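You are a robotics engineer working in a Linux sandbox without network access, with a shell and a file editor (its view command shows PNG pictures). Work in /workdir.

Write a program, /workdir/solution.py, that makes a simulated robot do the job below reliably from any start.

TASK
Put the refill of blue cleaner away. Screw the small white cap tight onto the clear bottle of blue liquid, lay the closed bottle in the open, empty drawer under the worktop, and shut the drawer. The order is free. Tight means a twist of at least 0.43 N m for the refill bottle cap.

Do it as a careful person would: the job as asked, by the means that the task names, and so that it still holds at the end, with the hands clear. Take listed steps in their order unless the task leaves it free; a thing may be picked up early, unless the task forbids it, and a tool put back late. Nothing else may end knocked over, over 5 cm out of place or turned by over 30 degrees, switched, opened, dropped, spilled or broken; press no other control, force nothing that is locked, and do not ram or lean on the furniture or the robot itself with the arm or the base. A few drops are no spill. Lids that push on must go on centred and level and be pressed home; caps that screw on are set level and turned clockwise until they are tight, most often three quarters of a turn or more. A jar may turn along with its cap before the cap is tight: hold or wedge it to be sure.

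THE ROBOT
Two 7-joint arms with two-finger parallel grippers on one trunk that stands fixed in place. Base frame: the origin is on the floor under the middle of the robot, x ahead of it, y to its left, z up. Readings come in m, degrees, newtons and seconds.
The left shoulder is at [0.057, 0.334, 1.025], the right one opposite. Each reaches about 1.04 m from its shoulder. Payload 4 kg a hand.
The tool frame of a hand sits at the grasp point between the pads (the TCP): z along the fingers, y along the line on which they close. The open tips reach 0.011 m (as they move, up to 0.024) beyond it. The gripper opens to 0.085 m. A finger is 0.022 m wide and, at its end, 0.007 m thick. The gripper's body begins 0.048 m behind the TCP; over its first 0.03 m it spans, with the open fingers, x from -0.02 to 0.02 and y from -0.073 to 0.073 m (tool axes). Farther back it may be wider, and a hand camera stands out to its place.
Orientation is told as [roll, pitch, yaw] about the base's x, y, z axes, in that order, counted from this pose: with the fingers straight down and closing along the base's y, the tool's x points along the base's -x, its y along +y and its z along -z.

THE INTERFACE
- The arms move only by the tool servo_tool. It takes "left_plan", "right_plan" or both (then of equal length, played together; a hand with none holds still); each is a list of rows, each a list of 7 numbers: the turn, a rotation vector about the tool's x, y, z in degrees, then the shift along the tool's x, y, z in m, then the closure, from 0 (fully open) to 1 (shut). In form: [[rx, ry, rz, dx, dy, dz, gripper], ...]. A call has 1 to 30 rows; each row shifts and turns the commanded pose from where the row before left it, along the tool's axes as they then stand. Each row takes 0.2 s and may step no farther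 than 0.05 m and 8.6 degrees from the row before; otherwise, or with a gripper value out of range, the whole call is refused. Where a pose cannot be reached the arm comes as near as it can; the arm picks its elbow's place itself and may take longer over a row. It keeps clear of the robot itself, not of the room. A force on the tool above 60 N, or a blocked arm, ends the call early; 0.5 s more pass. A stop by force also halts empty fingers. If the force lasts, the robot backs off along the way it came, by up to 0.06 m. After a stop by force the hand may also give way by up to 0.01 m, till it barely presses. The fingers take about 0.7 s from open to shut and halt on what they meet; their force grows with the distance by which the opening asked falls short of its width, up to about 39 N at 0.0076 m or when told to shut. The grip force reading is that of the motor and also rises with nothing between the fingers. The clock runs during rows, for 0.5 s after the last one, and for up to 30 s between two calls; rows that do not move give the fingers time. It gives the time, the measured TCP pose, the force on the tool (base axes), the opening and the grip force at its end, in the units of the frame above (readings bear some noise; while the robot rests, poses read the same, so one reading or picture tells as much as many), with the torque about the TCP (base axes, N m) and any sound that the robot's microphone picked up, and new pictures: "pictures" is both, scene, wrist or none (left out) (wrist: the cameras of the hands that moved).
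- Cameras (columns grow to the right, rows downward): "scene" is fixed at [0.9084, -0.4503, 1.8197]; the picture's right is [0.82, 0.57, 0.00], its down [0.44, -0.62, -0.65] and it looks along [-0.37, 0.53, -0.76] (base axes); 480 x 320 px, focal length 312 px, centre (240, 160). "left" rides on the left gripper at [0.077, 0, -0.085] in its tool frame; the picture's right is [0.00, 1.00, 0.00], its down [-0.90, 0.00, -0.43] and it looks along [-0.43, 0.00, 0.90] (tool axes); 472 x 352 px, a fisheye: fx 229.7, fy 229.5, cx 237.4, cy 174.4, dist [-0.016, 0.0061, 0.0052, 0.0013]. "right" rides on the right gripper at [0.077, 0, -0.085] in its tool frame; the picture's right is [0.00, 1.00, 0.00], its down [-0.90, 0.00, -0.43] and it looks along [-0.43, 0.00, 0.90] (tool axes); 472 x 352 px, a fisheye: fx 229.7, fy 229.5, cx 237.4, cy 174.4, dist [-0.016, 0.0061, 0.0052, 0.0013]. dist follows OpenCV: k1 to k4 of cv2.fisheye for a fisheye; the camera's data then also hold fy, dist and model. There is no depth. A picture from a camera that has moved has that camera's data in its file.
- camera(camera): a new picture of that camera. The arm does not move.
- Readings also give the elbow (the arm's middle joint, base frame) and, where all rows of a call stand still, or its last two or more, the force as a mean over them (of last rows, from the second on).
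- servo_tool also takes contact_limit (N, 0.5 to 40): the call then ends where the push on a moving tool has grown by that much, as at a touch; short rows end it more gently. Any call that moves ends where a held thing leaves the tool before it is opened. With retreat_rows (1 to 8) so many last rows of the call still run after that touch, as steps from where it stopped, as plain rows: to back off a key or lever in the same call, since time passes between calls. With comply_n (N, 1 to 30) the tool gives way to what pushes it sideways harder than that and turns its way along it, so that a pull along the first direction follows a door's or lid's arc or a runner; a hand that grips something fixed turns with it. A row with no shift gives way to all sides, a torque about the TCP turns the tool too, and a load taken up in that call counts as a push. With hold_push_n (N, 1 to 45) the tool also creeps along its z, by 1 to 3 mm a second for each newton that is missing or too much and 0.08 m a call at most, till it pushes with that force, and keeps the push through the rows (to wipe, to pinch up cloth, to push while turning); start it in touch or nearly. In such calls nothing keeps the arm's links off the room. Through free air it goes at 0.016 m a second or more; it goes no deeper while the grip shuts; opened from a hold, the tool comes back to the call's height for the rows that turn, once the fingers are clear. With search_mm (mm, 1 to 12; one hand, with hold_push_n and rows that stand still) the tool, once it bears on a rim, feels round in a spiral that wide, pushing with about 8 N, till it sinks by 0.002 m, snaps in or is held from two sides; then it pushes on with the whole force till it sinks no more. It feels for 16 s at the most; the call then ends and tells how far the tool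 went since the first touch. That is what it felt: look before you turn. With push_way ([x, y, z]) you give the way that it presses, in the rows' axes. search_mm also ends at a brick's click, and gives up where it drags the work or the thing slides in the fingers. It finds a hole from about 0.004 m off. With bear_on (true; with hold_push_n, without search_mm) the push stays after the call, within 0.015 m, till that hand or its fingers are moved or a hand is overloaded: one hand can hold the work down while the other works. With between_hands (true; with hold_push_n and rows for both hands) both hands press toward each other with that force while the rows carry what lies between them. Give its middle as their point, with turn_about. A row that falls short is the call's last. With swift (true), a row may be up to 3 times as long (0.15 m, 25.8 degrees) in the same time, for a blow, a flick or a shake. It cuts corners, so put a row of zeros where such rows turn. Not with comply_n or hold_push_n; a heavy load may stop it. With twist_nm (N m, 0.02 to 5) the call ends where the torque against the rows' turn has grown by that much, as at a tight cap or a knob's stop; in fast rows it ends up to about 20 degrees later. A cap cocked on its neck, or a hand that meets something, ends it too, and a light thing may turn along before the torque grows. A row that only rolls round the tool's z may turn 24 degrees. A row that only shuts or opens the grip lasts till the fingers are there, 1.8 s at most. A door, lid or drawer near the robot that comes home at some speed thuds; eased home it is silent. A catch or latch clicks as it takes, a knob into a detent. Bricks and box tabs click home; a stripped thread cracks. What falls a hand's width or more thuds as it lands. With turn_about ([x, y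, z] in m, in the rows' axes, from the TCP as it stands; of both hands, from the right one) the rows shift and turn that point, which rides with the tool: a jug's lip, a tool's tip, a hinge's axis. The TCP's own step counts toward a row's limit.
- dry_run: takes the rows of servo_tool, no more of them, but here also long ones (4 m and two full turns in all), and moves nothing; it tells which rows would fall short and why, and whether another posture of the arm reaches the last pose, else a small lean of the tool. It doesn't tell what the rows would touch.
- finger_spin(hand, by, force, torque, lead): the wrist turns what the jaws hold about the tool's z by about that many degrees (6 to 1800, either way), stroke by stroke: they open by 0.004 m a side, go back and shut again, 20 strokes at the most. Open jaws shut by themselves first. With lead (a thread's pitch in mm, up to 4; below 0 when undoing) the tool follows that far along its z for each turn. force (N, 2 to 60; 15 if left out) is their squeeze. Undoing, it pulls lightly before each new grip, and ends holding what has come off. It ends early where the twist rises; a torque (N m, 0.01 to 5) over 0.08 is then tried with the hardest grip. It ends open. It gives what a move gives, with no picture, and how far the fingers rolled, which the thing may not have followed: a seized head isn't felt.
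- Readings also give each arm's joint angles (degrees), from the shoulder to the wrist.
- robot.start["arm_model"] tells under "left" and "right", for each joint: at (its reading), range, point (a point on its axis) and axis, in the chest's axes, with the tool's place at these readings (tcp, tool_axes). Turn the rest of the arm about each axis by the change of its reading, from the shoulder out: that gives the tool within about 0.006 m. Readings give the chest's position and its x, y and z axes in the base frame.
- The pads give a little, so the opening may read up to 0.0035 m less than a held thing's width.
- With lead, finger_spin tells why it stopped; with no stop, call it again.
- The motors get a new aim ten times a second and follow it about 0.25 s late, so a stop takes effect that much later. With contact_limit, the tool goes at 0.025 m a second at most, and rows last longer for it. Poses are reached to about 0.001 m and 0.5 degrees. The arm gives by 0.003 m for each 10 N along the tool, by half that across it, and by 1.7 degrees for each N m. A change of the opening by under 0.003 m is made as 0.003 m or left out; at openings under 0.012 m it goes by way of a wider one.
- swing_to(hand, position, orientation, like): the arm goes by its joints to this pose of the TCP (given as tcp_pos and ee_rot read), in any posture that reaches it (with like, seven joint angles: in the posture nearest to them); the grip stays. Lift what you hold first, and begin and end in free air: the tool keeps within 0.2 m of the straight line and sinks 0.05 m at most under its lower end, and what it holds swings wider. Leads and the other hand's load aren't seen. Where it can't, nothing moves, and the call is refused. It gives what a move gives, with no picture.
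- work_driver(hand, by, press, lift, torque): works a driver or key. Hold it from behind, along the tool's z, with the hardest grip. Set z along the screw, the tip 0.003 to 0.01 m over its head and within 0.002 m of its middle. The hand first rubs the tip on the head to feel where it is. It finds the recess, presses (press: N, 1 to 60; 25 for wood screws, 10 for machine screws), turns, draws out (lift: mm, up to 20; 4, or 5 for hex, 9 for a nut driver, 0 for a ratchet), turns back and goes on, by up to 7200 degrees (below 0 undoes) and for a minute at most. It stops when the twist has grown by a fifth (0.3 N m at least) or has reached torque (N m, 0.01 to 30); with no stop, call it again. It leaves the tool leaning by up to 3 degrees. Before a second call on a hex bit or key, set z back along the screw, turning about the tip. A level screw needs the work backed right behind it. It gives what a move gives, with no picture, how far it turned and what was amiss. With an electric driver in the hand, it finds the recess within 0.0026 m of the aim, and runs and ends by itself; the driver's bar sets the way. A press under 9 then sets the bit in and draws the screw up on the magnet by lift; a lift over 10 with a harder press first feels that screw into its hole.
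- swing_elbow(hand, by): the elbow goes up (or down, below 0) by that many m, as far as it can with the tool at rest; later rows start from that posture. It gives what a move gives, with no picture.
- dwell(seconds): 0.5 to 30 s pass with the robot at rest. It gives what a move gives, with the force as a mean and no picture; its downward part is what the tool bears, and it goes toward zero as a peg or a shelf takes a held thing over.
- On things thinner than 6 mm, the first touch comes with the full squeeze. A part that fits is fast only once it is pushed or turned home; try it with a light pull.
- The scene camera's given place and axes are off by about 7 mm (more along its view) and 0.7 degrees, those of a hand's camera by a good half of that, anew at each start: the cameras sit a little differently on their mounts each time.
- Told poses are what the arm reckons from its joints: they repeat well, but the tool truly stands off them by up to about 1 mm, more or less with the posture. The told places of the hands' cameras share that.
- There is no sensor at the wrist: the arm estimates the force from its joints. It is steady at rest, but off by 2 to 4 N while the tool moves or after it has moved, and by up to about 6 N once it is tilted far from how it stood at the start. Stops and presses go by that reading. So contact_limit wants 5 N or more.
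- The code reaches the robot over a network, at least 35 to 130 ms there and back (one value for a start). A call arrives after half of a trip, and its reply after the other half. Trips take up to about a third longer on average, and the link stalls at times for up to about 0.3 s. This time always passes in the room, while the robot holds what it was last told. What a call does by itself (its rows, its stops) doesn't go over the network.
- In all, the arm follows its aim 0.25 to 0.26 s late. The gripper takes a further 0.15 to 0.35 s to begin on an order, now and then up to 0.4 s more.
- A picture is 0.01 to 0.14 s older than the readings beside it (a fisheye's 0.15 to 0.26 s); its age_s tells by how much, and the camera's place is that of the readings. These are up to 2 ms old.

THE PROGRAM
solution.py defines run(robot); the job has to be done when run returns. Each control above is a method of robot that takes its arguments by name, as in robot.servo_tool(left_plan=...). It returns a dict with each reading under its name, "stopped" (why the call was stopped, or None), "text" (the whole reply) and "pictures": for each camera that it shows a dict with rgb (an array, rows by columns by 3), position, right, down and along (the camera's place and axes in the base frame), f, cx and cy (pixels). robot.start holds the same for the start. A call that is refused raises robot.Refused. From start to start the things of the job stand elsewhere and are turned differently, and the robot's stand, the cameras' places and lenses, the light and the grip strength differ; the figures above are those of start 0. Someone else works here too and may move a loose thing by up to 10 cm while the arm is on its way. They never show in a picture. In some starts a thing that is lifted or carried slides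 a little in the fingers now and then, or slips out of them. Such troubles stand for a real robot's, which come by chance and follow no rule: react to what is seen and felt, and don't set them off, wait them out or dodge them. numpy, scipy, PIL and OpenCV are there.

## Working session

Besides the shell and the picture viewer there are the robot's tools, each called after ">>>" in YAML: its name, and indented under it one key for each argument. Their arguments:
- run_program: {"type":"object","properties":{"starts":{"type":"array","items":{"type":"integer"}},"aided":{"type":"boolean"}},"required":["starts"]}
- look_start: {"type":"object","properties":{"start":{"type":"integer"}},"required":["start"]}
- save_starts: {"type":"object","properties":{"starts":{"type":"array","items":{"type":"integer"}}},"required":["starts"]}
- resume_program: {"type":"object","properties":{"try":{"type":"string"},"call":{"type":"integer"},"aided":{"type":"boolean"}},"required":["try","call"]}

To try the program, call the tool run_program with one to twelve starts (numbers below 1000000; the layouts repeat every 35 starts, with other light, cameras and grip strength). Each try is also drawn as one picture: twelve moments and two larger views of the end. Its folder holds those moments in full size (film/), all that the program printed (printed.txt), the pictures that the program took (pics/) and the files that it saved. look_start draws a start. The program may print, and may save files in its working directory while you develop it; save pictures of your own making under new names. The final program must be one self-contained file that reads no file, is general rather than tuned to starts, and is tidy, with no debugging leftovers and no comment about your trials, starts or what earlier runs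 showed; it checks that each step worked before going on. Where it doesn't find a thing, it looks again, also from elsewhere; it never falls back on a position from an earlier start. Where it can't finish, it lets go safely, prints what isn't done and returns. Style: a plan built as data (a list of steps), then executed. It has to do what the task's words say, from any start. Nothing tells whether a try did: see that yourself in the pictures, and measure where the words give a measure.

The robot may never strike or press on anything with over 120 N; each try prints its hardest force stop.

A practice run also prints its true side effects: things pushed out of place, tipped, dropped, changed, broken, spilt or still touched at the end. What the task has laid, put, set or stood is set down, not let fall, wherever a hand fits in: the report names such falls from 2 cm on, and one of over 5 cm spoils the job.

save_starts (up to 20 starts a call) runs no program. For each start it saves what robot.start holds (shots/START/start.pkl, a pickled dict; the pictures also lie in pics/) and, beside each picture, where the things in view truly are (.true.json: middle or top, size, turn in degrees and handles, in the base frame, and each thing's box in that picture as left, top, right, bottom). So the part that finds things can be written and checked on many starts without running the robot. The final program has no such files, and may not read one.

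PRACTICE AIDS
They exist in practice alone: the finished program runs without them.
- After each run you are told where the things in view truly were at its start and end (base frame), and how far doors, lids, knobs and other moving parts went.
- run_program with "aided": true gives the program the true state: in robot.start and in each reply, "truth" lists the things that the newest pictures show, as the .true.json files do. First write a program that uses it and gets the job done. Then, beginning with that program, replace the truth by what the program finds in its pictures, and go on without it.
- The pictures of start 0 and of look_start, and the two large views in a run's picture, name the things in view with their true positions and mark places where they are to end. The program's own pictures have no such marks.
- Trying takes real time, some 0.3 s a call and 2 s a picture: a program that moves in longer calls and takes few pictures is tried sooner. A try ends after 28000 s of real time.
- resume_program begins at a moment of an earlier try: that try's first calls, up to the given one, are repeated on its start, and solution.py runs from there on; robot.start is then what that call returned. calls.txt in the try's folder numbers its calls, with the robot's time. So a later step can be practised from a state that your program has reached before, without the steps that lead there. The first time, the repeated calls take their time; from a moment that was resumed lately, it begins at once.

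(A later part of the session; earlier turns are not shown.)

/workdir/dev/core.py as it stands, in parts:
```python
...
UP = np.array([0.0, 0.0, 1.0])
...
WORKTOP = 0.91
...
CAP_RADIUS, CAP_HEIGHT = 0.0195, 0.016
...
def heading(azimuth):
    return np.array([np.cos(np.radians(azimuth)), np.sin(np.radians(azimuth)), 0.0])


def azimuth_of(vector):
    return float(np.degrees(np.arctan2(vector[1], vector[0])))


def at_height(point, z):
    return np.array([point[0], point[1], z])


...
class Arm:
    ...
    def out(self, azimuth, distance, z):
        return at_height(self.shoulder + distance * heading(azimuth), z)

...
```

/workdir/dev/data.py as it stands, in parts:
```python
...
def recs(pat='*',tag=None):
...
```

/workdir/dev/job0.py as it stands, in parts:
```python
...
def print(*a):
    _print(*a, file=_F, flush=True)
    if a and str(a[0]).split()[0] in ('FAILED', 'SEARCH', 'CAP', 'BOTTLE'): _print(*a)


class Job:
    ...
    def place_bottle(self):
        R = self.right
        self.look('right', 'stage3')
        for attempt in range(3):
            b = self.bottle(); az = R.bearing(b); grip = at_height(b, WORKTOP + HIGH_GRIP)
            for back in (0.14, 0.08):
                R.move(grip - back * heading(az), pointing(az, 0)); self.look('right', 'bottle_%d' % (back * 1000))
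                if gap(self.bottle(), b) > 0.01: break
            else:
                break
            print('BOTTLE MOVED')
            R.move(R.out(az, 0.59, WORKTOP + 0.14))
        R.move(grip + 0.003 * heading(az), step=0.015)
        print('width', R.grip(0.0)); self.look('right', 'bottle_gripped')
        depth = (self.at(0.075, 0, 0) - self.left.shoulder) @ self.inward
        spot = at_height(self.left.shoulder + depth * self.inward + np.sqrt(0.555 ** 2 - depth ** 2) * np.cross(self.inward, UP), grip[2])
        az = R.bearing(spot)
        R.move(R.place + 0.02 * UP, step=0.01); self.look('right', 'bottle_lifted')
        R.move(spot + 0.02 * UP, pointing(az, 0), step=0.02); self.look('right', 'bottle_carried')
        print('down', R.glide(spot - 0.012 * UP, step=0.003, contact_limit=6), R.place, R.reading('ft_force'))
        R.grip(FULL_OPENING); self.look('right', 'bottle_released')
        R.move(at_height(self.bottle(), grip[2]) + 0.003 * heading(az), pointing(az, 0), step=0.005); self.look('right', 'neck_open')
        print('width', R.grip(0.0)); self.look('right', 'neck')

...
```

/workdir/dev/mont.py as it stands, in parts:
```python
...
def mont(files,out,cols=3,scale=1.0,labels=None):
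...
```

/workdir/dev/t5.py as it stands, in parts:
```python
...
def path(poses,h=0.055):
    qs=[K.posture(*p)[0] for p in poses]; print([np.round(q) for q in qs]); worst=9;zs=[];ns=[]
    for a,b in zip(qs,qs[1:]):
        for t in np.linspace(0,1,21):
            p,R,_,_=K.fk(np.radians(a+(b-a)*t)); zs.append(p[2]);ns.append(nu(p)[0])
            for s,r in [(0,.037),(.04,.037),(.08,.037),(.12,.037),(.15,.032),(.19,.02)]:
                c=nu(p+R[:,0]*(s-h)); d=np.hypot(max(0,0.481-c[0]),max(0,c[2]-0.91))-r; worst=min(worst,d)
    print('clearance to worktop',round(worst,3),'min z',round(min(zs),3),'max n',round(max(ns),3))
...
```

```bash
cd /workdir; cat > dev/vis.py <<'E'
from core import *


class View:
    """A picture together with the camera that took it."""

    def __init__(self, picture, correction=np.zeros(3)):
        self.colours = cv2.GaussianBlur(np.float32(picture["rgb"]), (0, 0), 0.8)
        self.axes = np.column_stack([picture["right"], picture["down"], picture["along"]])
        self.eye = picture["position"] + correction
        self.focal = np.array([picture["f"], picture.get("fy", picture["f"])])
        self.centre = np.array([picture["cx"], picture["cy"]])
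        self.fisheye = [*picture["dist"][::-1], 1.0] if picture.get("model") == "fisheye" else None

    def project(self, points):
        local = (points - self.eye) @ self.axes
        radius = np.maximum(np.hypot(local[..., 0], local[..., 1]), 1e-9)
        if self.fisheye is None:
            scale = 1 / np.maximum(local[..., 2], 1e-3)
        else:
            angle = np.arctan2(radius, local[..., 2])
            scale = angle * np.polyval(self.fisheye, angle ** 2) / radius
        return local[..., :2] * scale[..., None] * self.focal + self.centre

    def read(self, pixels, layer=None):
        """Values at pixels; NaN outside the picture."""
        layer = self.colours if layer is None else layer
        flat = np.float32(pixels.reshape(len(pixels), -1, 2))
        values = cv2.remap(layer, flat, None, cv2.INTER_LINEAR, borderValue=(np.nan,) * 4)
        return values.reshape(pixels.shape[:-1] + layer.shape[2:])

    def steps(self, strokes, reach=1.0):
        """Colour step across strokes (rows of points): their left side less their right, as seen."""
        pixels = self.project(strokes)
        middles, ways = (pixels[..., 1:, :] + pixels[..., :-1, :]) / 2, np.diff(pixels, axis=-2)
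        left = reach * ways[..., ::-1] * [1, -1] / np.maximum(np.linalg.norm(ways, axis=-1, keepdims=True), 1e-9)
        return np.nan_to_num(self.read(middles + left) - self.read(middles - left)).mean(axis=-2)


def best_shift(merit, ways, spans, grain, finest=0.0002):
    """The shift along the given ways, within the spans, with the highest merit; and that merit."""
    best, spans = np.zeros(3), np.array(spans, float)
    while True:
        grid = np.meshgrid(*[np.arange(-span, span + grain / 2, grain) for span in spans])
        shifts = best + np.stack(grid, -1).reshape(-1, len(spans)) @ np.array(ways)
        merits = np.concatenate([merit(part) for part in np.array_split(shifts, len(shifts) // 2000 + 1)])
        best = shifts[merits.argmax()]
        if grain <= finest:
            return best, float(merits.max())
        spans, grain = np.minimum(spans, grain * 4 / 3), grain / 3


def fingertip_strokes():
    strokes = []
    for side in (1, -1):
        y = side * 0.0426
        for a, b in [((0.008, y, 0.011), (0, y, 0.011)), ((0, y, 0.011), (-0.008, y, 0.011)),
                     ((-0.011, y, 0.008), (-0.011, y, -0.006)), ((-0.011, y, -0.006), (-0.011, y, -0.02))]:
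            strokes.append(np.linspace(a, b, 8)[::-side])
    return np.array(strokes)


def camera_error(shots):
    """How far a hand's camera truly sits from its told place (tool axes), by its open fingertips."""
    tips = fingertip_strokes()
    def merit(shifts):
        total = 0
        for view, place, axes in shots:
            steps = view.steps(place + (tips - shifts[:, None, None]) @ axes.T).mean(-1)
            total = total + np.sqrt(np.maximum(steps, 0))
        return total.mean(-1) / len(shots)
    return best_shift(merit, np.eye(3), [0.012] * 3, 0.0015)
E
cat > dev/t7.py <<'E'
import sys;sys.path.insert(0,'/workdir/dev')
from vis import *;from data import *;import time
R=recs('01[12]*','overview,cap_high,cap_110,cap_60,stage,bottle_140,bottle_80')
ims=[]
for run in sorted(set(r['run'] for r in R)):
    for cam in('left','right'):
        rs=[r for r in R if r['run']==run and r['cam']==cam]
        t=time.time();out=[]
        for r in rs:
            e,m=camera_error([(View(r['pic']),r['place'],r['axes'])]); out.append('%s %.1f'%(np.round(e*1000,1),m))
        print(run[4:],cam[0],' | '.join(out),round(time.time()-t,1))
        r=rs[-1];v=View(r['pic'],r['axes']@e);S=6
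        im=cv2.resize(r['pic']['rgb'][...,::-1],None,fx=S,fy=S,interpolation=cv2.INTER_CUBIC)
        for u in v.project(r['place']+fingertip_strokes()@r['axes'].T).reshape(-1,2): cv2.circle(im,tuple(np.round((u+.5)*S-.5).astype(int)),1,(0,0,255),-1)
        ims.append(np.hstack([im[195*S:295*S,110*S:185*S],im[195*S:295*S,290*S:365*S]]))
mont(ims[:4],'dev/m1.png',2)
E
python dev/t7.py
```

```text
start0 l [ 1.2  4.3 -5.2] 5.0 | [ 1.3  3.2 -1.3] 7.0 | [ 1.8  3.3 -1. ] 8.6 | [ 1.8  3.5 -1. ] 7.9 0.3
start0 r [-4.5 -5.8  6. ] 7.2 | [-4.5 -5.8  6. ] 9.4 | [-4.5 -6.   6.3] 9.1 0.2
start15 l [ 1.8  4.5 -0. ] 6.3 | [-6.7  2.8  7.3] 7.4 | [-6.5  2.7  6.2] 9.8 | [-6.5  2.5  6.8] 8.5 0.2
start15 r [ 3.2  2.5 -0.7] 7.9 | [ 3.2  2.3 -0.2] 7.9 | [ 2.7  2.2 -0.3] 8.3 0.2
start11 l [-6.5  0.3 -0. ] 6.9 | [-4.5  1.3  0.5] 8.6 | [-4.3  1.5  0.5] 9.8 | [-4.5  1.2  0.3] 9.2 0.2
start11 r [-3.  -0.5  1.8] 6.6 | [-3.2 -0.8  1.7] 8.3 | [-3.3 -0.7  1.8] 9.2 0.2
start12 l [-1.  -0.3 -7.2] 7.5 | [ 0.7  1.  -6.7] 9.3 | [ 0.2  1.2 -6.8] 10.6 | [-0.5  0.8 -7.2] 9.9 0.2
start12 r [ 2.7 -1.3 -5.3] 7.6 | [ 3.  -1.5 -5. ] 8.9 | [ 2.8 -1.5 -5. ] 9.2 0.2
start13 l [-1.3 -4.7 -2.5] 6.3 | [-3.3 -3.2 -2.3] 7.5 | [-3.3 -3.3 -2.5] 7.1 | [-3.  -3.3 -2. ] 8.5 0.2
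start13 r [-3.2 -0.5  1.8] 7.5 | [-3.3  0.2  2.5] 8.8 | [-3.3 -0.2  2.5] 9.4 0.2
start17 l [-2.5  0.2 -0. ] 6.3 | [-4.   2.  -0.3] 7.1 | [-3.7  1.8 -0.7] 10.5 | [-3.5  2.2 -0.5] 9.3 0.2
start17 r [ 4.2 -2.2 -4.2] 7.4 | [ 4.  -2.2 -4.5] 10.0 | [ 4.3 -2.  -4. ] 8.9 0.2
start2 l [-13.2  -3.3  10.5] 6.6 | [ 1.2  2.2 -3.2] 7.3 | [ 1.5  2.  -2.8] 10.0 | [ 1.7  2.  -2.3] 9.2 0.2
start2 r [-2.  -0.3  1.7] 7.2 | [-1.7 -0.2  2. ] 9.2 | [-2.3 -0.3  1.7] 10.0 0.2
start3 l [-1.3  0.2 -8.5] 5.0 | [ 1.  -0.8 -7.8] 6.9 | [ 1.2 -1.  -7.8] 7.1 | [ 1.2 -0.7 -7.8] 7.5 0.2
start3 r [ 1.8 -2.8 -7. ] 6.7 | [ 1.7 -3.2 -6.5] 9.1 | [ 2.2 -3.3 -6.7] 8.8 0.2
start4 l [-1.3 -3.  -3.3] 5.7 | [ 0.8 -0.  -5.5] 6.5 | [ 0.8  0.5 -5.3] 8.9 | [ 0.7  0.3 -4.8] 8.2 0.2
start4 r [-1.2 -1.3  1. ] 7.6 | [-0.8 -1.2  1. ] 9.0 | [-0.8 -1.7  1. ] 7.3 0.2
start5 l [ 5.3 -0.2  5.5] 5.7 | [2.8 1.3 9. ] 7.1 | [3.  1.3 9.7] 7.2 | [2.5 1.3 9.2] 7.8 0.2
start5 r [ 3.2 -0.3 -5.5] 7.2 | [ 2.7 -0.2 -4.7] 9.6 | [ 3.  -0.8 -4.7] 9.1 0.2
start6 l [-4.5  0.2 -0.7] 6.4 | [-3.3 -3.5 -1.2] 6.7 | [-3.7 -3.8 -1.3] 8.0 | [-3.7 -4.  -1. ] 7.9 0.2
start6 r [-5.   2.3  1.3] 6.6 | [-5.   3.   1.5] 8.8 | [-4.8  1.5  1.8] 9.3 0.2
start7 l [ 1.5 -1.5  0.7] 6.3 | [1.5 1.3 1. ] 7.4 | [1.  1.5 1. ] 9.1 | [1.3 1.8 0.8] 7.9 0.2
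start7 r [-0.7  1.5 -3.8] 8.6 | [-0.2  1.3 -3.8] 9.2 | [-0.3  1.5 -3.7] 9.0 0.2
start8 l [-4.  -1.5  1.3] 6.0 | [-3.   0.8  2.3] 8.2 | [-3.   1.2  1.7] 9.7 | [-2.7  1.2  1.8] 8.8 0.2
start8 r [-2.5  4.7  5.5] 6.9 | [-2.8  4.3  5.5] 9.0 | [-2.7  4.5  5.5] 9.2 0.2
start9 l [-3.3 -3.8  4.3] 6.1 | [-0.7 -1.8 -0.5] 6.5 | [-0.5 -2.  -1. ] 9.2 | [-0.2 -1.8 -1.3] 9.5 0.2
start9 r [2.3 1.7 1.7] 6.2 | [2.3 1.5 1.7] 7.7 | [1.8 1.8 1.7] 8.4 0.2
```

View /workdir/dev/m1.png

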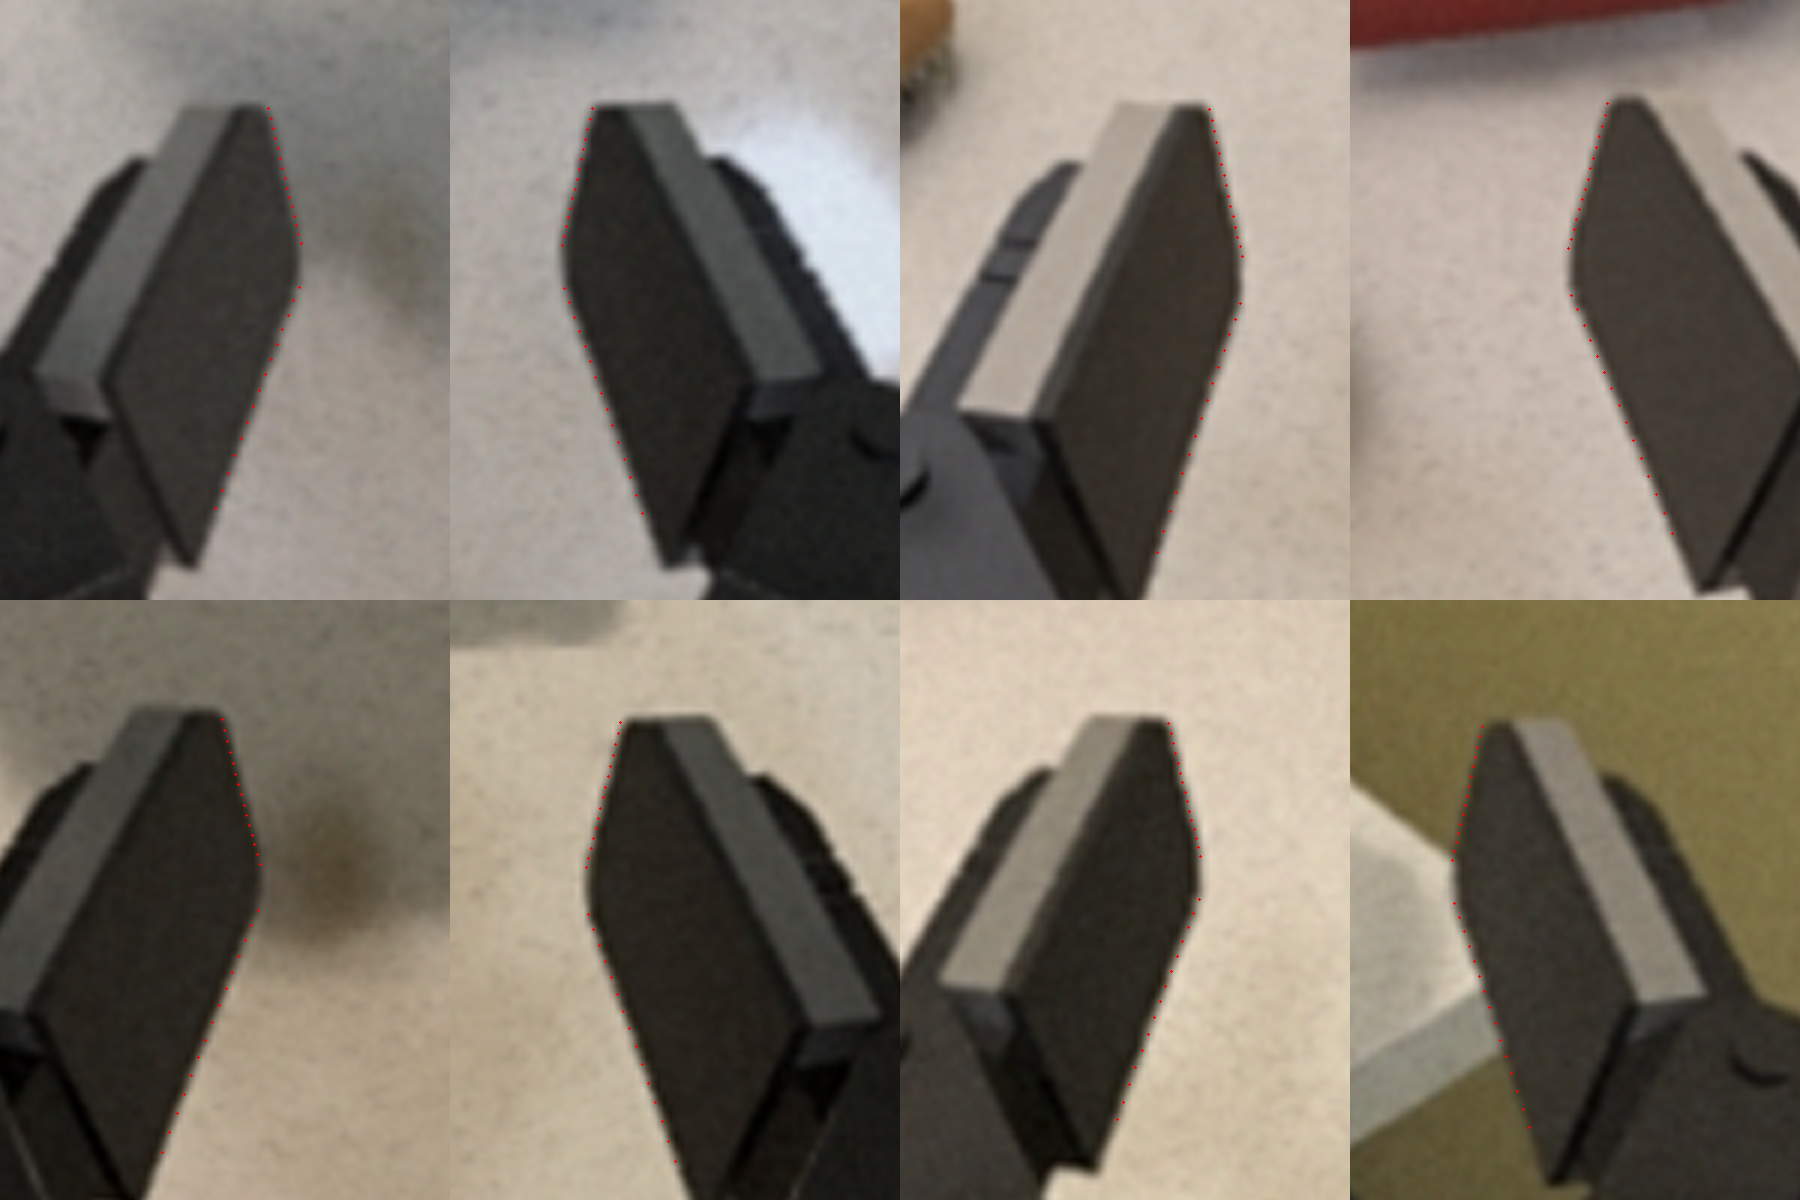

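```bash
cd /workdir; cat > dev/t8.py <<'E'
import sys;sys.path.insert(0,'/workdir/dev')
from vis import *;from data import *
R=recs('01[12]*','overview,cap_high,cap_110,cap_60')
ims=[]
for r in R:
    v=View(r['pic']);c=np.array(r['T']['refill bottle cap']['centre']);u=v.project(c); h={'overview':30,'cap_high':35,'cap_110':50,'cap_60':60}[r['tag']]
    ims.append(cv2.resize(cv2.getRectSubPix(r['pic']['rgb'][...,::-1].copy(),(2*h,2*h),tuple(map(float,u))),(200,200),interpolation=cv2.INTER_CUBIC))
mont(ims,'dev/m1.png',8)
E
python dev/t8.py
```

```text
(no output)
```

View /workdir/dev/m1.png

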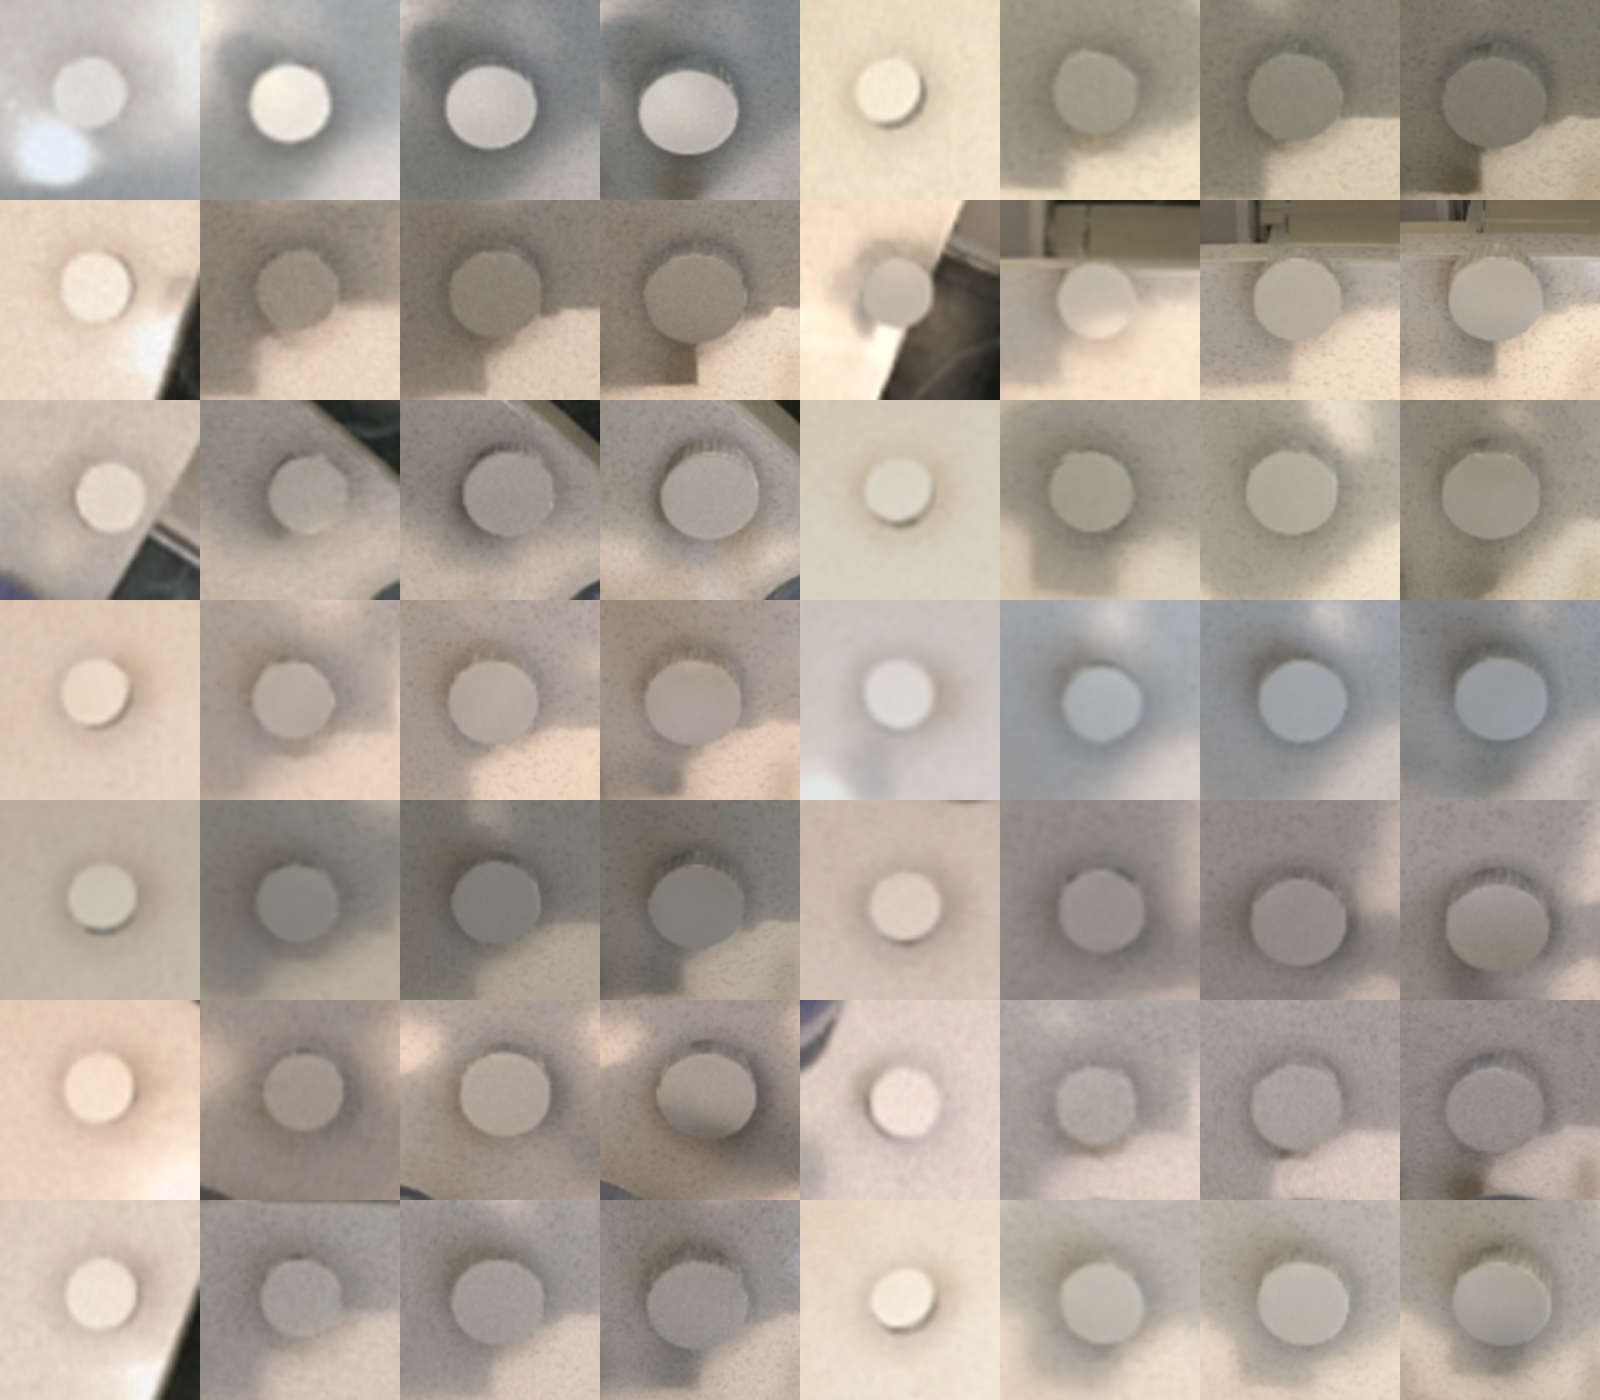

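```bash
cd /workdir; cat >> dev/vis.py <<'E'


LEVEL = np.eye(3)[:2]


def ring(radius, z, first=0.0, last=360.0, strokes=16, points=3):
    """A level circle or arc as strokes that have its inside on their left, seen from above."""
    angles = np.radians(first + (last - first) * (np.arange(strokes)[:, None] + np.linspace(0, 1, points)) / strokes)
    return np.stack([radius * np.cos(angles), radius * np.sin(angles), np.full_like(angles, z)], -1)


def soften(strength, half):
    return strength / (strength + half)


def cap_merit(view, places, reach):
    """How much the picture shows a plain, light disc with a sharp rim at each place."""
    rim = places[:, None, None] + ring(CAP_RADIUS, CAP_HEIGHT)
    sharp = (view.steps(rim, reach) - view.steps(rim, 3 * reach) / 3).mean(-1)
    inside = view.steps(places[:, None, None] + ring(0.55 * CAP_RADIUS, CAP_HEIGHT, strokes=8), reach)
    return soften(np.maximum(sharp, -0.3 * sharp), 2.0).mean(-1) - 0.5 * soften(np.linalg.norm(inside, axis=-1), 12.0).mean(-1)
E
cat > dev/t9.py <<'E'
import sys;sys.path.insert(0,'/workdir/dev')
from vis import *;from data import *;import time
from base import cn
ALL=recs('01[12]*','overview,cap_high,cap_110,cap_60')
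for run in sorted(set(r['run'] for r in ALL)):
    rs=[r for r in ALL if r['run']==run]
    e,m=camera_error([(View(r['pic']),r['place'],r['axes']) for r in rs[1:]])
    out=[];t=time.time()
    for r in rs:
        c=at_height(r['T']['refill bottle cap']['centre'],WORKTOP); v=View(r['pic'],r['axes']@e*(r['tag']!='overview'))
        if r['tag']=='overview': n,u=np.meshgrid(np.arange(.47,.9,.002),np.arange(-.1,.75,.002)); P=np.stack([(n+u)/2**.5,(n-u)/2**.5,n*0+WORKTOP],-1).reshape(-1,3); reach=1.2
        else:
            g={'cap_high':.002,'cap_110':.0015,'cap_60':.001}[r['tag']]
            x,y=np.meshgrid(*[np.arange(-.12,.12,g)+.0005]*2);P=c+np.stack([x,y,0*x],-1).reshape(-1,3); reach=1.2
        M=np.concatenate([cap_merit(v,p,reach) for p in np.array_split(P,len(P)//2000+1)])
        near=np.linalg.norm(P-c,axis=1)<0.02
        b=P[near][M[near].argmax()]; s,mm=best_shift(lambda s:cap_merit(v,b+s,reach),LEVEL,[.002]*2,.0007)
        f=P[~near][M[~near].argmax()]
        out.append('%.2f/%.2f f%.2f %s'%(M[near].max(),mm,M[~near].max(),np.round(((b+s-c)@r['axes'])[:2]*1000,1)))
    print(run[4:],' | '.join(out),round(time.time()-t,1))
E
python dev/t9.py
```

```text
start0 0.78/0.79 f0.59 [ 3.7 -5.3] | 0.88/0.89 f0.48 [ 1.4 -2.1] | 0.85/0.86 f0.51 [ 0.3 -0.8] | 0.83/0.83 f0.52 [-1.7 -1. ] 3.3
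start15 0.84/0.84 f0.57 [ 3.6 -4.8] | 0.76/0.79 f0.50 [ 0.5 -0.4] | 0.69/0.72 f0.53 [0.4 0.5] | 0.69/0.74 f0.50 [-0.6  0.8] 3.3
start11 0.82/0.82 f0.58 [ 6.3 -1.5] | 0.70/0.70 f0.44 [1.9 0.5] | 0.72/0.73 f0.53 [ 1.3 -0.3] | 0.73/0.75 f0.54 [-0.1 -0.4] 3.2
start12 0.72/0.75 f0.59 [2.9 0.4] | 0.68/0.71 f0.49 [ 0.5 -0.3] | 0.72/0.75 f0.52 [-0.   0.1] | 0.74/0.74 f0.57 [ 0.1 -0.8] 3.2
start13 0.83/0.83 f0.66 [1.2 4.2] | 0.71/0.75 f0.46 [0.  0.3] | 0.77/0.78 f0.55 [1.2 0.3] | 0.74/0.75 f0.53 [1.1 0.9] 3.3
start17 0.82/0.82 f0.59 [ 3.5 -0.2] | 0.79/0.84 f0.35 [ 2.  -1.4] | 0.82/0.83 f0.50 [ 2.1 -1.1] | 0.78/0.81 f0.53 [ 1.4 -1.6] 3.3
start2 0.84/0.85 f0.60 [ 2.5 -1.4] | 0.81/0.84 f0.49 [ 3.1 -0.8] | 0.74/0.75 f0.47 [ 2.6 -1.1] | 0.69/0.71 f0.50 [ 2.3 -0.6] 3.3
start3 0.81/0.81 f0.53 [ 1.9 -1.3] | 0.79/0.80 f0.45 [-0.8  0.2] | 0.81/0.84 f0.48 [0.1 0.2] | 0.78/0.79 f0.49 [ 0.5 -0.3] 3.4
start4 0.85/0.86 f0.59 [0.1 1.9] | 0.77/0.79 f0.53 [0.  0.4] | 0.75/0.75 f0.47 [ 0.3 -1.1] | 0.66/0.68 f0.49 [-2.  -1.1] 3.6
start5 0.83/0.83 f0.56 [-4.6  3.6] | 0.79/0.83 f0.45 [0.8 1.7] | 0.81/0.83 f0.49 [-0.9  0.4] | 0.70/0.73 f0.44 [-0.7 -0. ] 3.3
start6 0.81/0.82 f0.61 [4.8 0.9] | 0.80/0.83 f0.49 [ 1.7 -1.7] | 0.83/0.84 f0.55 [ 0.8 -1.5] | 0.66/0.69 f0.48 [ 0.6 -0.8] 3.4
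start7 0.83/0.85 f0.66 [-2.5  1.7] | 0.77/0.79 f0.42 [ 0.7 -0.5] | 0.68/0.70 f0.44 [ 0.9 -0.1] | 0.63/0.68 f0.49 [ 0.7 -0.4] 3.3
start8 0.82/0.83 f0.59 [2.6 2. ] | 0.76/0.77 f0.45 [0.3 1.7] | 0.72/0.72 f0.52 [-0.5  0.1] | 0.65/0.67 f0.53 [-1.   0.2] 3.4
start9 0.85/0.86 f0.65 [-2.1  4.4] | 0.80/0.81 f0.52 [0.  0.3] | 0.81/0.84 f0.53 [0.7 0.2] | 0.76/0.77 f0.52 [ 1.  -0.5] 3.3
```

```bash
cd /workdir; cat > dev/t10.py <<'E'
import sys;sys.path.insert(0,'/workdir/dev')
from vis import *;from data import *;import time,itertools
ALL=recs('01[12]*','overview,cap_high,cap_110,cap_60')
F=[]
for run in sorted(set(r['run'] for r in ALL)):
    rs=[r for r in ALL if r['run']==run]
    e,m=camera_error([(View(r['pic']),r['place'],r['axes']) for r in rs[1:]])
    for r in rs:
        c=at_height(r['T']['refill bottle cap']['centre'],WORKTOP); v=View(r['pic'],r['axes']@e*(r['tag']!='overview'))
        if r['tag']=='overview': n,u=np.meshgrid(np.arange(.47,.9,.002),np.arange(-.1,.75,.002)); P=np.stack([(n+u)/2**.5,(n-u)/2**.5,n*0+WORKTOP],-1).reshape(-1,3)
        else:
            g={'cap_high':.0015,'cap_110':.001,'cap_60':.0008}[r['tag']]
            x,y=np.meshgrid(*[np.arange(-.12,.12,g)+.0005]*2);P=c+np.stack([x,y,0*x],-1).reshape(-1,3)
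        M=np.concatenate([cap_merit(v,p,1.2) for p in np.array_split(P,len(P)//2000+1)])
        near=np.linalg.norm(P-c,axis=1)<0.02
        Pn=P[near][np.argsort(-M[near])[:10]]; Pf=P[~near][np.argsort(-M[~near])[:1500]]
        Q=np.vstack([Pn,Pf]); f={}
        for pts in(3,6):
            rim=Q[:,None,None]+ring(CAP_RADIUS,CAP_HEIGHT,points=pts)
            f[pts]=(v.steps(rim,1.2).mean(-1),v.steps(rim,3.6).mean(-1),np.linalg.norm(v.steps(Q[:,None,None]+ring(0.55*CAP_RADIUS,CAP_HEIGHT,strokes=8,points=pts),1.2),axis=-1))
        F.append((r['tag'],f,v.read(v.project(Q+CAP_HEIGHT*UP)[:,None])[:,0]))
res=[]
for pts,k3,neg,half,keep,wi in itertools.product((3,6),(0,1/3,.5),(0,.3,1),(2,5),(16,12,8),(0,.5,1)):
    T={};Fa={}
    for tag,f,col in F:
        a,b,i=f[pts]; s=a-k3*b
        m=np.sort(soften(np.maximum(s,-neg*s),half),-1)[:,:keep].mean(-1)-wi*soften(i,12).mean(-1)
        T.setdefault(tag,[]).append(m[:10].max());Fa.setdefault(tag,[]).append(m[10:].max())
    mg=[min(T[t])-max(Fa[t]) for t in T]
    res.append((min(mg),(pts,round(k3,2),neg,half,keep,wi),[(round(float(min(T[t])),2),round(float(max(Fa[t])),2)) for t in T]))
for r in sorted(res,reverse=True)[:14]: print(r)
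E
python dev/t10.py
```

```text
(np.float32(0.10255116), (3, 0.33, 0.3, 5, 8, 1), [(0.35, 0.25), (0.33, 0.1), (0.32, 0.09), (0.26, 0.11)])
(np.float32(0.09723514), (3, 0.33, 0.3, 2, 12, 1), [(0.61, 0.51), (0.54, 0.37), (0.59, 0.38), (0.51, 0.4)])
(np.float32(0.0864076), (6, 0.33, 0.3, 2, 12, 1), [(0.61, 0.52), (0.55, 0.36), (0.57, 0.38), (0.49, 0.38)])
(np.float32(0.084323734), (6, 0.33, 0.3, 5, 8, 1), [(0.34, 0.26), (0.33, 0.09), (0.31, 0.1), (0.24, 0.1)])
(np.float32(0.08147526), (3, 0.33, 0.3, 5, 12, 1), [(0.44, 0.36), (0.4, 0.19), (0.41, 0.21), (0.32, 0.23)])
(np.float32(0.077533096), (3, 0.33, 0.3, 2, 8, 1), [(0.54, 0.46), (0.5, 0.28), (0.51, 0.26), (0.46, 0.29)])
(np.float32(0.076146364), (6, 0.33, 0.3, 5, 12, 1), [(0.43, 0.36), (0.4, 0.17), (0.39, 0.19), (0.32, 0.22)])
(np.float32(0.06794852), (6, 0.33, 0, 2, 16, 1), [(0.57, 0.5), (0.48, 0.4), (0.58, 0.38), (0.52, 0.41)])
(np.float32(0.063967705), (6, 0.33, 0.3, 2, 8, 1), [(0.53, 0.47), (0.51, 0.28), (0.5, 0.3), (0.42, 0.27)])
(np.float32(0.055365294), (3, 0.33, 0, 5, 12, 1), [(0.35, 0.3), (0.28, 0.15), (0.38, 0.11), (0.32, 0.15)])
(np.float32(0.054216385), (3, 0.33, 0.3, 2, 16, 0.5), [(0.72, 0.66), (0.69, 0.53), (0.68, 0.55), (0.64, 0.57)])
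(np.float32(0.048229694), (3, 0.33, 0, 2, 16, 1), [(0.57, 0.5), (0.48, 0.43), (0.57, 0.38), (0.53, 0.42)])
(np.float32(0.046018183), (6, 0.33, 0.3, 2, 16, 0.5), [(0.72, 0.67), (0.69, 0.53), (0.68, 0.55), (0.63, 0.54)])
(np.float32(0.044149786), (3, 0.33, 0.3, 5, 12, 0.5), [(0.5, 0.45), (0.47, 0.28), (0.46, 0.31), (0.43, 0.28)])
```

```bash
cd /workdir; python - <<'E'
s=open('dev/vis.py').read()
s=s[:s.index('def cap_merit')]+'''def cap_merit(view, places):
    """How much the picture shows a plain, light disc with a sharp rim all round at each place."""
    rim = places[:, None, None] + ring(CAP_RADIUS, CAP_HEIGHT)
    sharp = (view.steps(rim, 1.2) - view.steps(rim, 3.6) / 3).mean(-1)
    weaker_half = np.sort(soften(np.maximum(sharp, -0.3 * sharp), 5.0))[:, :8]
    inside = view.steps(places[:, None, None] + ring(0.55 * CAP_RADIUS, CAP_HEIGHT, strokes=8), 1.2)
    return weaker_half.mean(-1) - soften(np.linalg.norm(inside, axis=-1), 12.0).mean(-1)
'''
open('dev/vis.py','w').write(s)
E
cat > dev/t11.py <<'E'
import sys;sys.path.insert(0,'/workdir/dev')
from vis import *;from data import *
ALL=recs('01[12]*','stage,bottle_140,bottle_80,neck_open,neck,capped,bottle_released')
acc={};ims=[]
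for run in sorted(set(r['run'] for r in ALL)):
    rs=[r for r in ALL if r['run']==run]
    e,m=camera_error([(View(r['pic']),r['place'],r['axes']) for r in rs[:3]])
    for r in rs[2:]:
        v=View(r['pic'],r['axes']@e); c=at_height(r['T']['refill bottle']['centre'],WORKTOP)
        to=at_height(v.eye-c,0); d=np.linalg.norm(to); to/=d; side=np.cross(UP,to)
        y,z=np.meshgrid(np.arange(-.045,.045,.00025),np.arange(.21,-.01,-.00025))
        cs=np.abs(y)/d
        P=c+(np.abs(y)*cs)[...,None]*to+(y*np.sqrt(1-cs**2))[...,None]*side+z[...,None]*UP
        im=np.nan_to_num(v.read(v.project(P)))
        acc.setdefault(r['tag'],[]).append(im)
out=[]
for t in('bottle_80','neck_open','capped'):
    A=np.array(acc[t]); g=np.hypot(np.linalg.norm(np.gradient(A,axis=2),axis=-1),np.linalg.norm(np.gradient(A,axis=1),axis=-1))
    g=np.median(g,0)
    for im in (A[3][...,::-1].astype(np.uint8),cv2.cvtColor(np.clip(g*60,0,255).astype(np.uint8),8)):
        im=im.copy()
        for k in range(0,880,40): cv2.putText(im,str(210-k//4),(0,k+4),0,.35,(0,255,255)); cv2.line(im,(25,k),(32,k),(0,255,255))
        for k in range(20,360,40): cv2.line(im,(k,0),(k,8),(0,255,255))
        out.append(im)
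    if t!='capped':
        for zz in(10,30,60,90,110,120,125,130,140,145,150,155,160,165,170,175,180,185,190):
            row=g[(210-zz)*4-2:(210-zz)*4+3].mean(0); lo=100 if zz<150 else 40; hi=160 if zz<165 else 100
            print(t,zz,-(np.argmax(row[180-hi:180-lo])-hi)/4,(np.argmax(row[180+lo:180+hi])+lo)/4,end=' ; ')
        print()
mont(out,'dev/m1.png',6,0.9)
E
python dev/t11.py
```

```text
bottle_80 10 36.0 37.25 ; bottle_80 30 36.0 36.75 ; bottle_80 60 36.75 37.0 ; bottle_80 90 36.25 36.25 ; bottle_80 110 36.0 37.0 ; bottle_80 120 36.75 35.5 ; bottle_80 125 36.0 35.5 ; bottle_80 130 35.75 34.5 ; bottle_80 140 31.25 33.25 ; bottle_80 145 30.0 30.5 ; bottle_80 150 28.5 30.0 ; bottle_80 155 25.0 25.75 ; bottle_80 160 21.75 22.0 ; bottle_80 165 18.5 18.25 ; bottle_80 170 11.75 16.5 ; bottle_80 175 14.0 14.25 ; bottle_80 180 13.75 13.75 ; bottle_80 185 13.25 14.5 ; bottle_80 190 13.0 14.25 ; 
neck_open 10 25.75 35.0 ; neck_open 30 33.75 27.75 ; neck_open 60 36.75 35.5 ; neck_open 90 31.75 32.25 ; neck_open 110 36.25 36.75 ; neck_open 120 34.5 35.0 ; neck_open 125 34.75 35.25 ; neck_open 130 34.75 35.0 ; neck_open 140 32.25 32.75 ; neck_open 145 30.75 31.5 ; neck_open 150 29.5 28.75 ; neck_open 155 33.5 27.0 ; neck_open 160 39.5 23.25 ; neck_open 165 17.5 18.75 ; neck_open 170 14.5 15.0 ; neck_open 175 13.0 20.75 ; neck_open 180 13.0 14.0 ; neck_open 185 13.0 14.5 ; neck_open 190 13.0 14.5 ; 
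```

View /workdir/dev/m1.png

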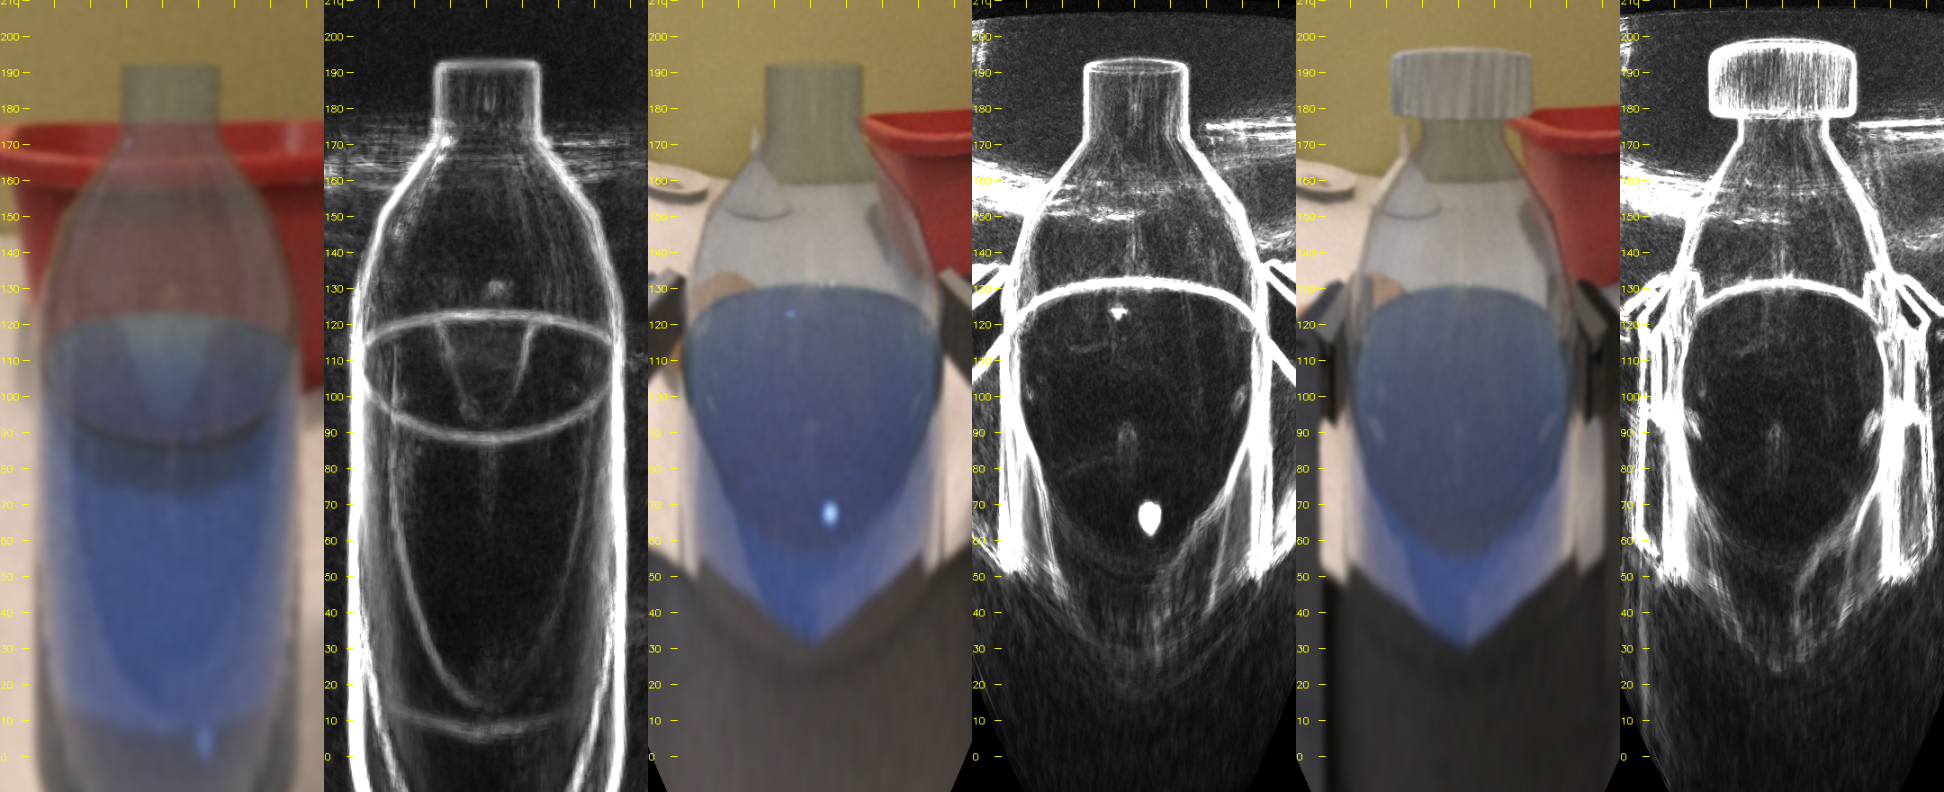

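```bash
cd /workdir; cat >> dev/vis.py <<'E'


def flanks(profile, foot, eye, pieces=2):
    """The two sides of an upright round thing, as the eye sees them, as strokes from its foot."""
    toward = at_height(eye - foot, 0.0)
    distance = np.linalg.norm(toward)
    strokes = []
    for low, high in zip(profile, profile[1:]):
        radius, z = np.linspace(low, high, 6 * pieces + 2)[1:-1].reshape(pieces, 6, 2).transpose(2, 0, 1)
        slope = (high[0] - low[0]) / (high[1] - low[1])
        cosine = np.clip((radius + slope * (eye[2] - foot[2] - z)) / distance, -1, 1)[..., None]
        for side in (1, -1):
            normal = (cosine * toward + side * np.sqrt(1 - cosine ** 2) * np.cross(UP, toward)) / distance
            strokes.extend(radius[..., None] * normal + z[..., None] * UP)
    return np.array(strokes)


def outline_merit(view, places, strokes):
    steps = view.steps(places[:, None, None] + strokes, 1.2) - view.steps(places[:, None, None] + strokes, 3.6) / 3
    return soften(np.linalg.norm(steps, axis=-1), 10.0).mean(-1)
E
cat > dev/t12.py <<'E'
import sys;sys.path.insert(0,'/workdir/dev')
from vis import *;from data import *
ALL=recs('01[12]*','stage,bottle_140,bottle_80,neck_open,bottle_released')
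PROF=[(.0365,.005),(.0365,.06),(.0365,.127),(.0295,.149),(.0137,.171),(.0137,.192)]
res={}
for run in sorted(set(r['run'] for r in ALL)):
    rs=[r for r in ALL if r['run']==run]
    e,m=camera_error([(View(r['pic']),r['place'],r['axes']) for r in rs[:3]])
    for r in rs:
        v=View(r['pic'],r['axes']@e); c=at_height(r['T']['refill bottle']['centre'],WORKTOP)
        a=azimuth_of(c-v.eye)
        sets={'all':flanks(PROF,c,v.eye),'upper':flanks(PROF[1:],c,v.eye),'neck':flanks(PROF[-2:],c,v.eye,3)}
        sets['upper+ring']=np.vstack([sets['upper'],ring(.0355,.109,a-70,a+70,6,6)])
        sets['all+base']=np.vstack([sets['all'],ring(.035,.001,a+110,a+250,4,6)])
        sets['all+ring']=np.vstack([sets['all+base'],ring(.0355,.109,a-70,a+70,4,6)])
        for k,S in sets.items():
            s,mm=best_shift(lambda s:outline_merit(v,c+s,S),LEVEL,[.015 if k!='neck' else .006]*2,.001)
            res.setdefault((r['tag'],k),[]).append([s@heading(a)*1000,s@heading(a+90)*1000,mm])
for k,v in res.items():
    v=np.array(v); print(k,'depth %.1f+-%.1f max %.1f'%(v[:,0].mean(),v[:,0].std(),np.abs(v[:,0]-v[:,0].mean()).max()),'lat %.1f+-%.1f'%(v[:,1].mean(),v[:,1].std()),'merit %.2f-%.2f'%(v[:,2].min(),v[:,2].max()))
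E
python dev/t12.py
```

```text
('stage', 'all') depth 1.4+-6.4 max 18.1 lat -0.4+-1.0 merit 0.04-0.71
('stage', 'upper') depth 2.1+-6.8 max 18.2 lat 0.8+-4.7 merit 0.00-0.69
('stage', 'neck') depth -1.3+-5.4 max 9.7 lat 0.7+-2.7 merit 0.00-0.74
('stage', 'upper+ring') depth 4.5+-7.4 max 20.6 lat 0.8+-4.7 merit 0.00-0.67
('stage', 'all+base') depth 5.4+-3.5 max 7.5 lat -0.9+-2.6 merit 0.07-0.73
('stage', 'all+ring') depth 5.5+-3.9 max 9.3 lat -1.0+-2.5 merit 0.06-0.71
('bottle_140', 'all') depth -0.9+-2.5 max 7.1 lat -0.1+-1.0 merit 0.56-0.67
('bottle_140', 'upper') depth 2.7+-5.7 max 14.9 lat -0.4+-1.2 merit 0.51-0.65
('bottle_140', 'neck') depth -0.0+-3.7 max 6.8 lat -0.3+-1.1 merit 0.53-0.68
('bottle_140', 'upper+ring') depth 2.6+-2.9 max 6.0 lat -0.2+-0.9 merit 0.48-0.65
('bottle_140', 'all+base') depth 2.2+-1.3 max 2.9 lat -0.1+-1.0 merit 0.59-0.69
('bottle_140', 'all+ring') depth 2.0+-2.1 max 5.1 lat -0.1+-1.0 merit 0.57-0.67
('bottle_80', 'all') depth -1.0+-0.7 max 1.7 lat -0.3+-0.8 merit 0.54-0.66
('bottle_80', 'upper') depth -0.2+-2.0 max 5.6 lat -0.4+-0.7 merit 0.50-0.63
('bottle_80', 'neck') depth -0.6+-1.5 max 4.2 lat -0.3+-0.8 merit 0.50-0.66
('bottle_80', 'upper+ring') depth 0.8+-1.9 max 4.2 lat -0.3+-0.8 merit 0.46-0.65
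('bottle_80', 'all+base') depth -0.2+-0.7 max 1.5 lat -0.2+-0.8 merit 0.57-0.68
('bottle_80', 'all+ring') depth 0.4+-0.9 max 2.0 lat -0.2+-0.8 merit 0.55-0.68
('bottle_released', 'all') depth 1.5+-2.9 max 6.6 lat -0.2+-0.6 merit 0.43-0.61
('bottle_released', 'upper') depth 0.9+-1.6 max 3.8 lat -0.3+-0.7 merit 0.47-0.63
('bottle_released', 'neck') depth -1.0+-0.5 max 1.1 lat -0.6+-0.5 merit 0.45-0.63
('bottle_released', 'upper+ring') depth 0.4+-0.8 max 1.5 lat -0.5+-0.5 merit 0.52-0.65
('bottle_released', 'all+base') depth 1.6+-2.9 max 6.6 lat -0.3+-0.6 merit 0.36-0.52
('bottle_released', 'all+ring') depth 0.7+-1.2 max 2.4 lat -0.4+-0.4 merit 0.40-0.54
('neck_open', 'all') depth 1.4+-1.8 max 2.9 lat -0.2+-0.7 merit 0.45-0.57
('neck_open', 'upper') depth 0.7+-2.1 max 3.6 lat -0.3+-0.7 merit 0.51-0.68
('neck_open', 'neck') depth -1.1+-2.2 max 6.1 lat -0.6+-0.7 merit 0.47-0.66
('neck_open', 'upper+ring') depth 0.4+-1.2 max 2.6 lat -0.4+-0.7 merit 0.54-0.67
('neck_open', 'all+base') depth 1.3+-1.8 max 2.9 lat -0.2+-0.7 merit 0.37-0.48
('neck_open', 'all+ring') depth 0.9+-1.5 max 2.5 lat -0.2+-0.6 merit 0.41-0.51
```

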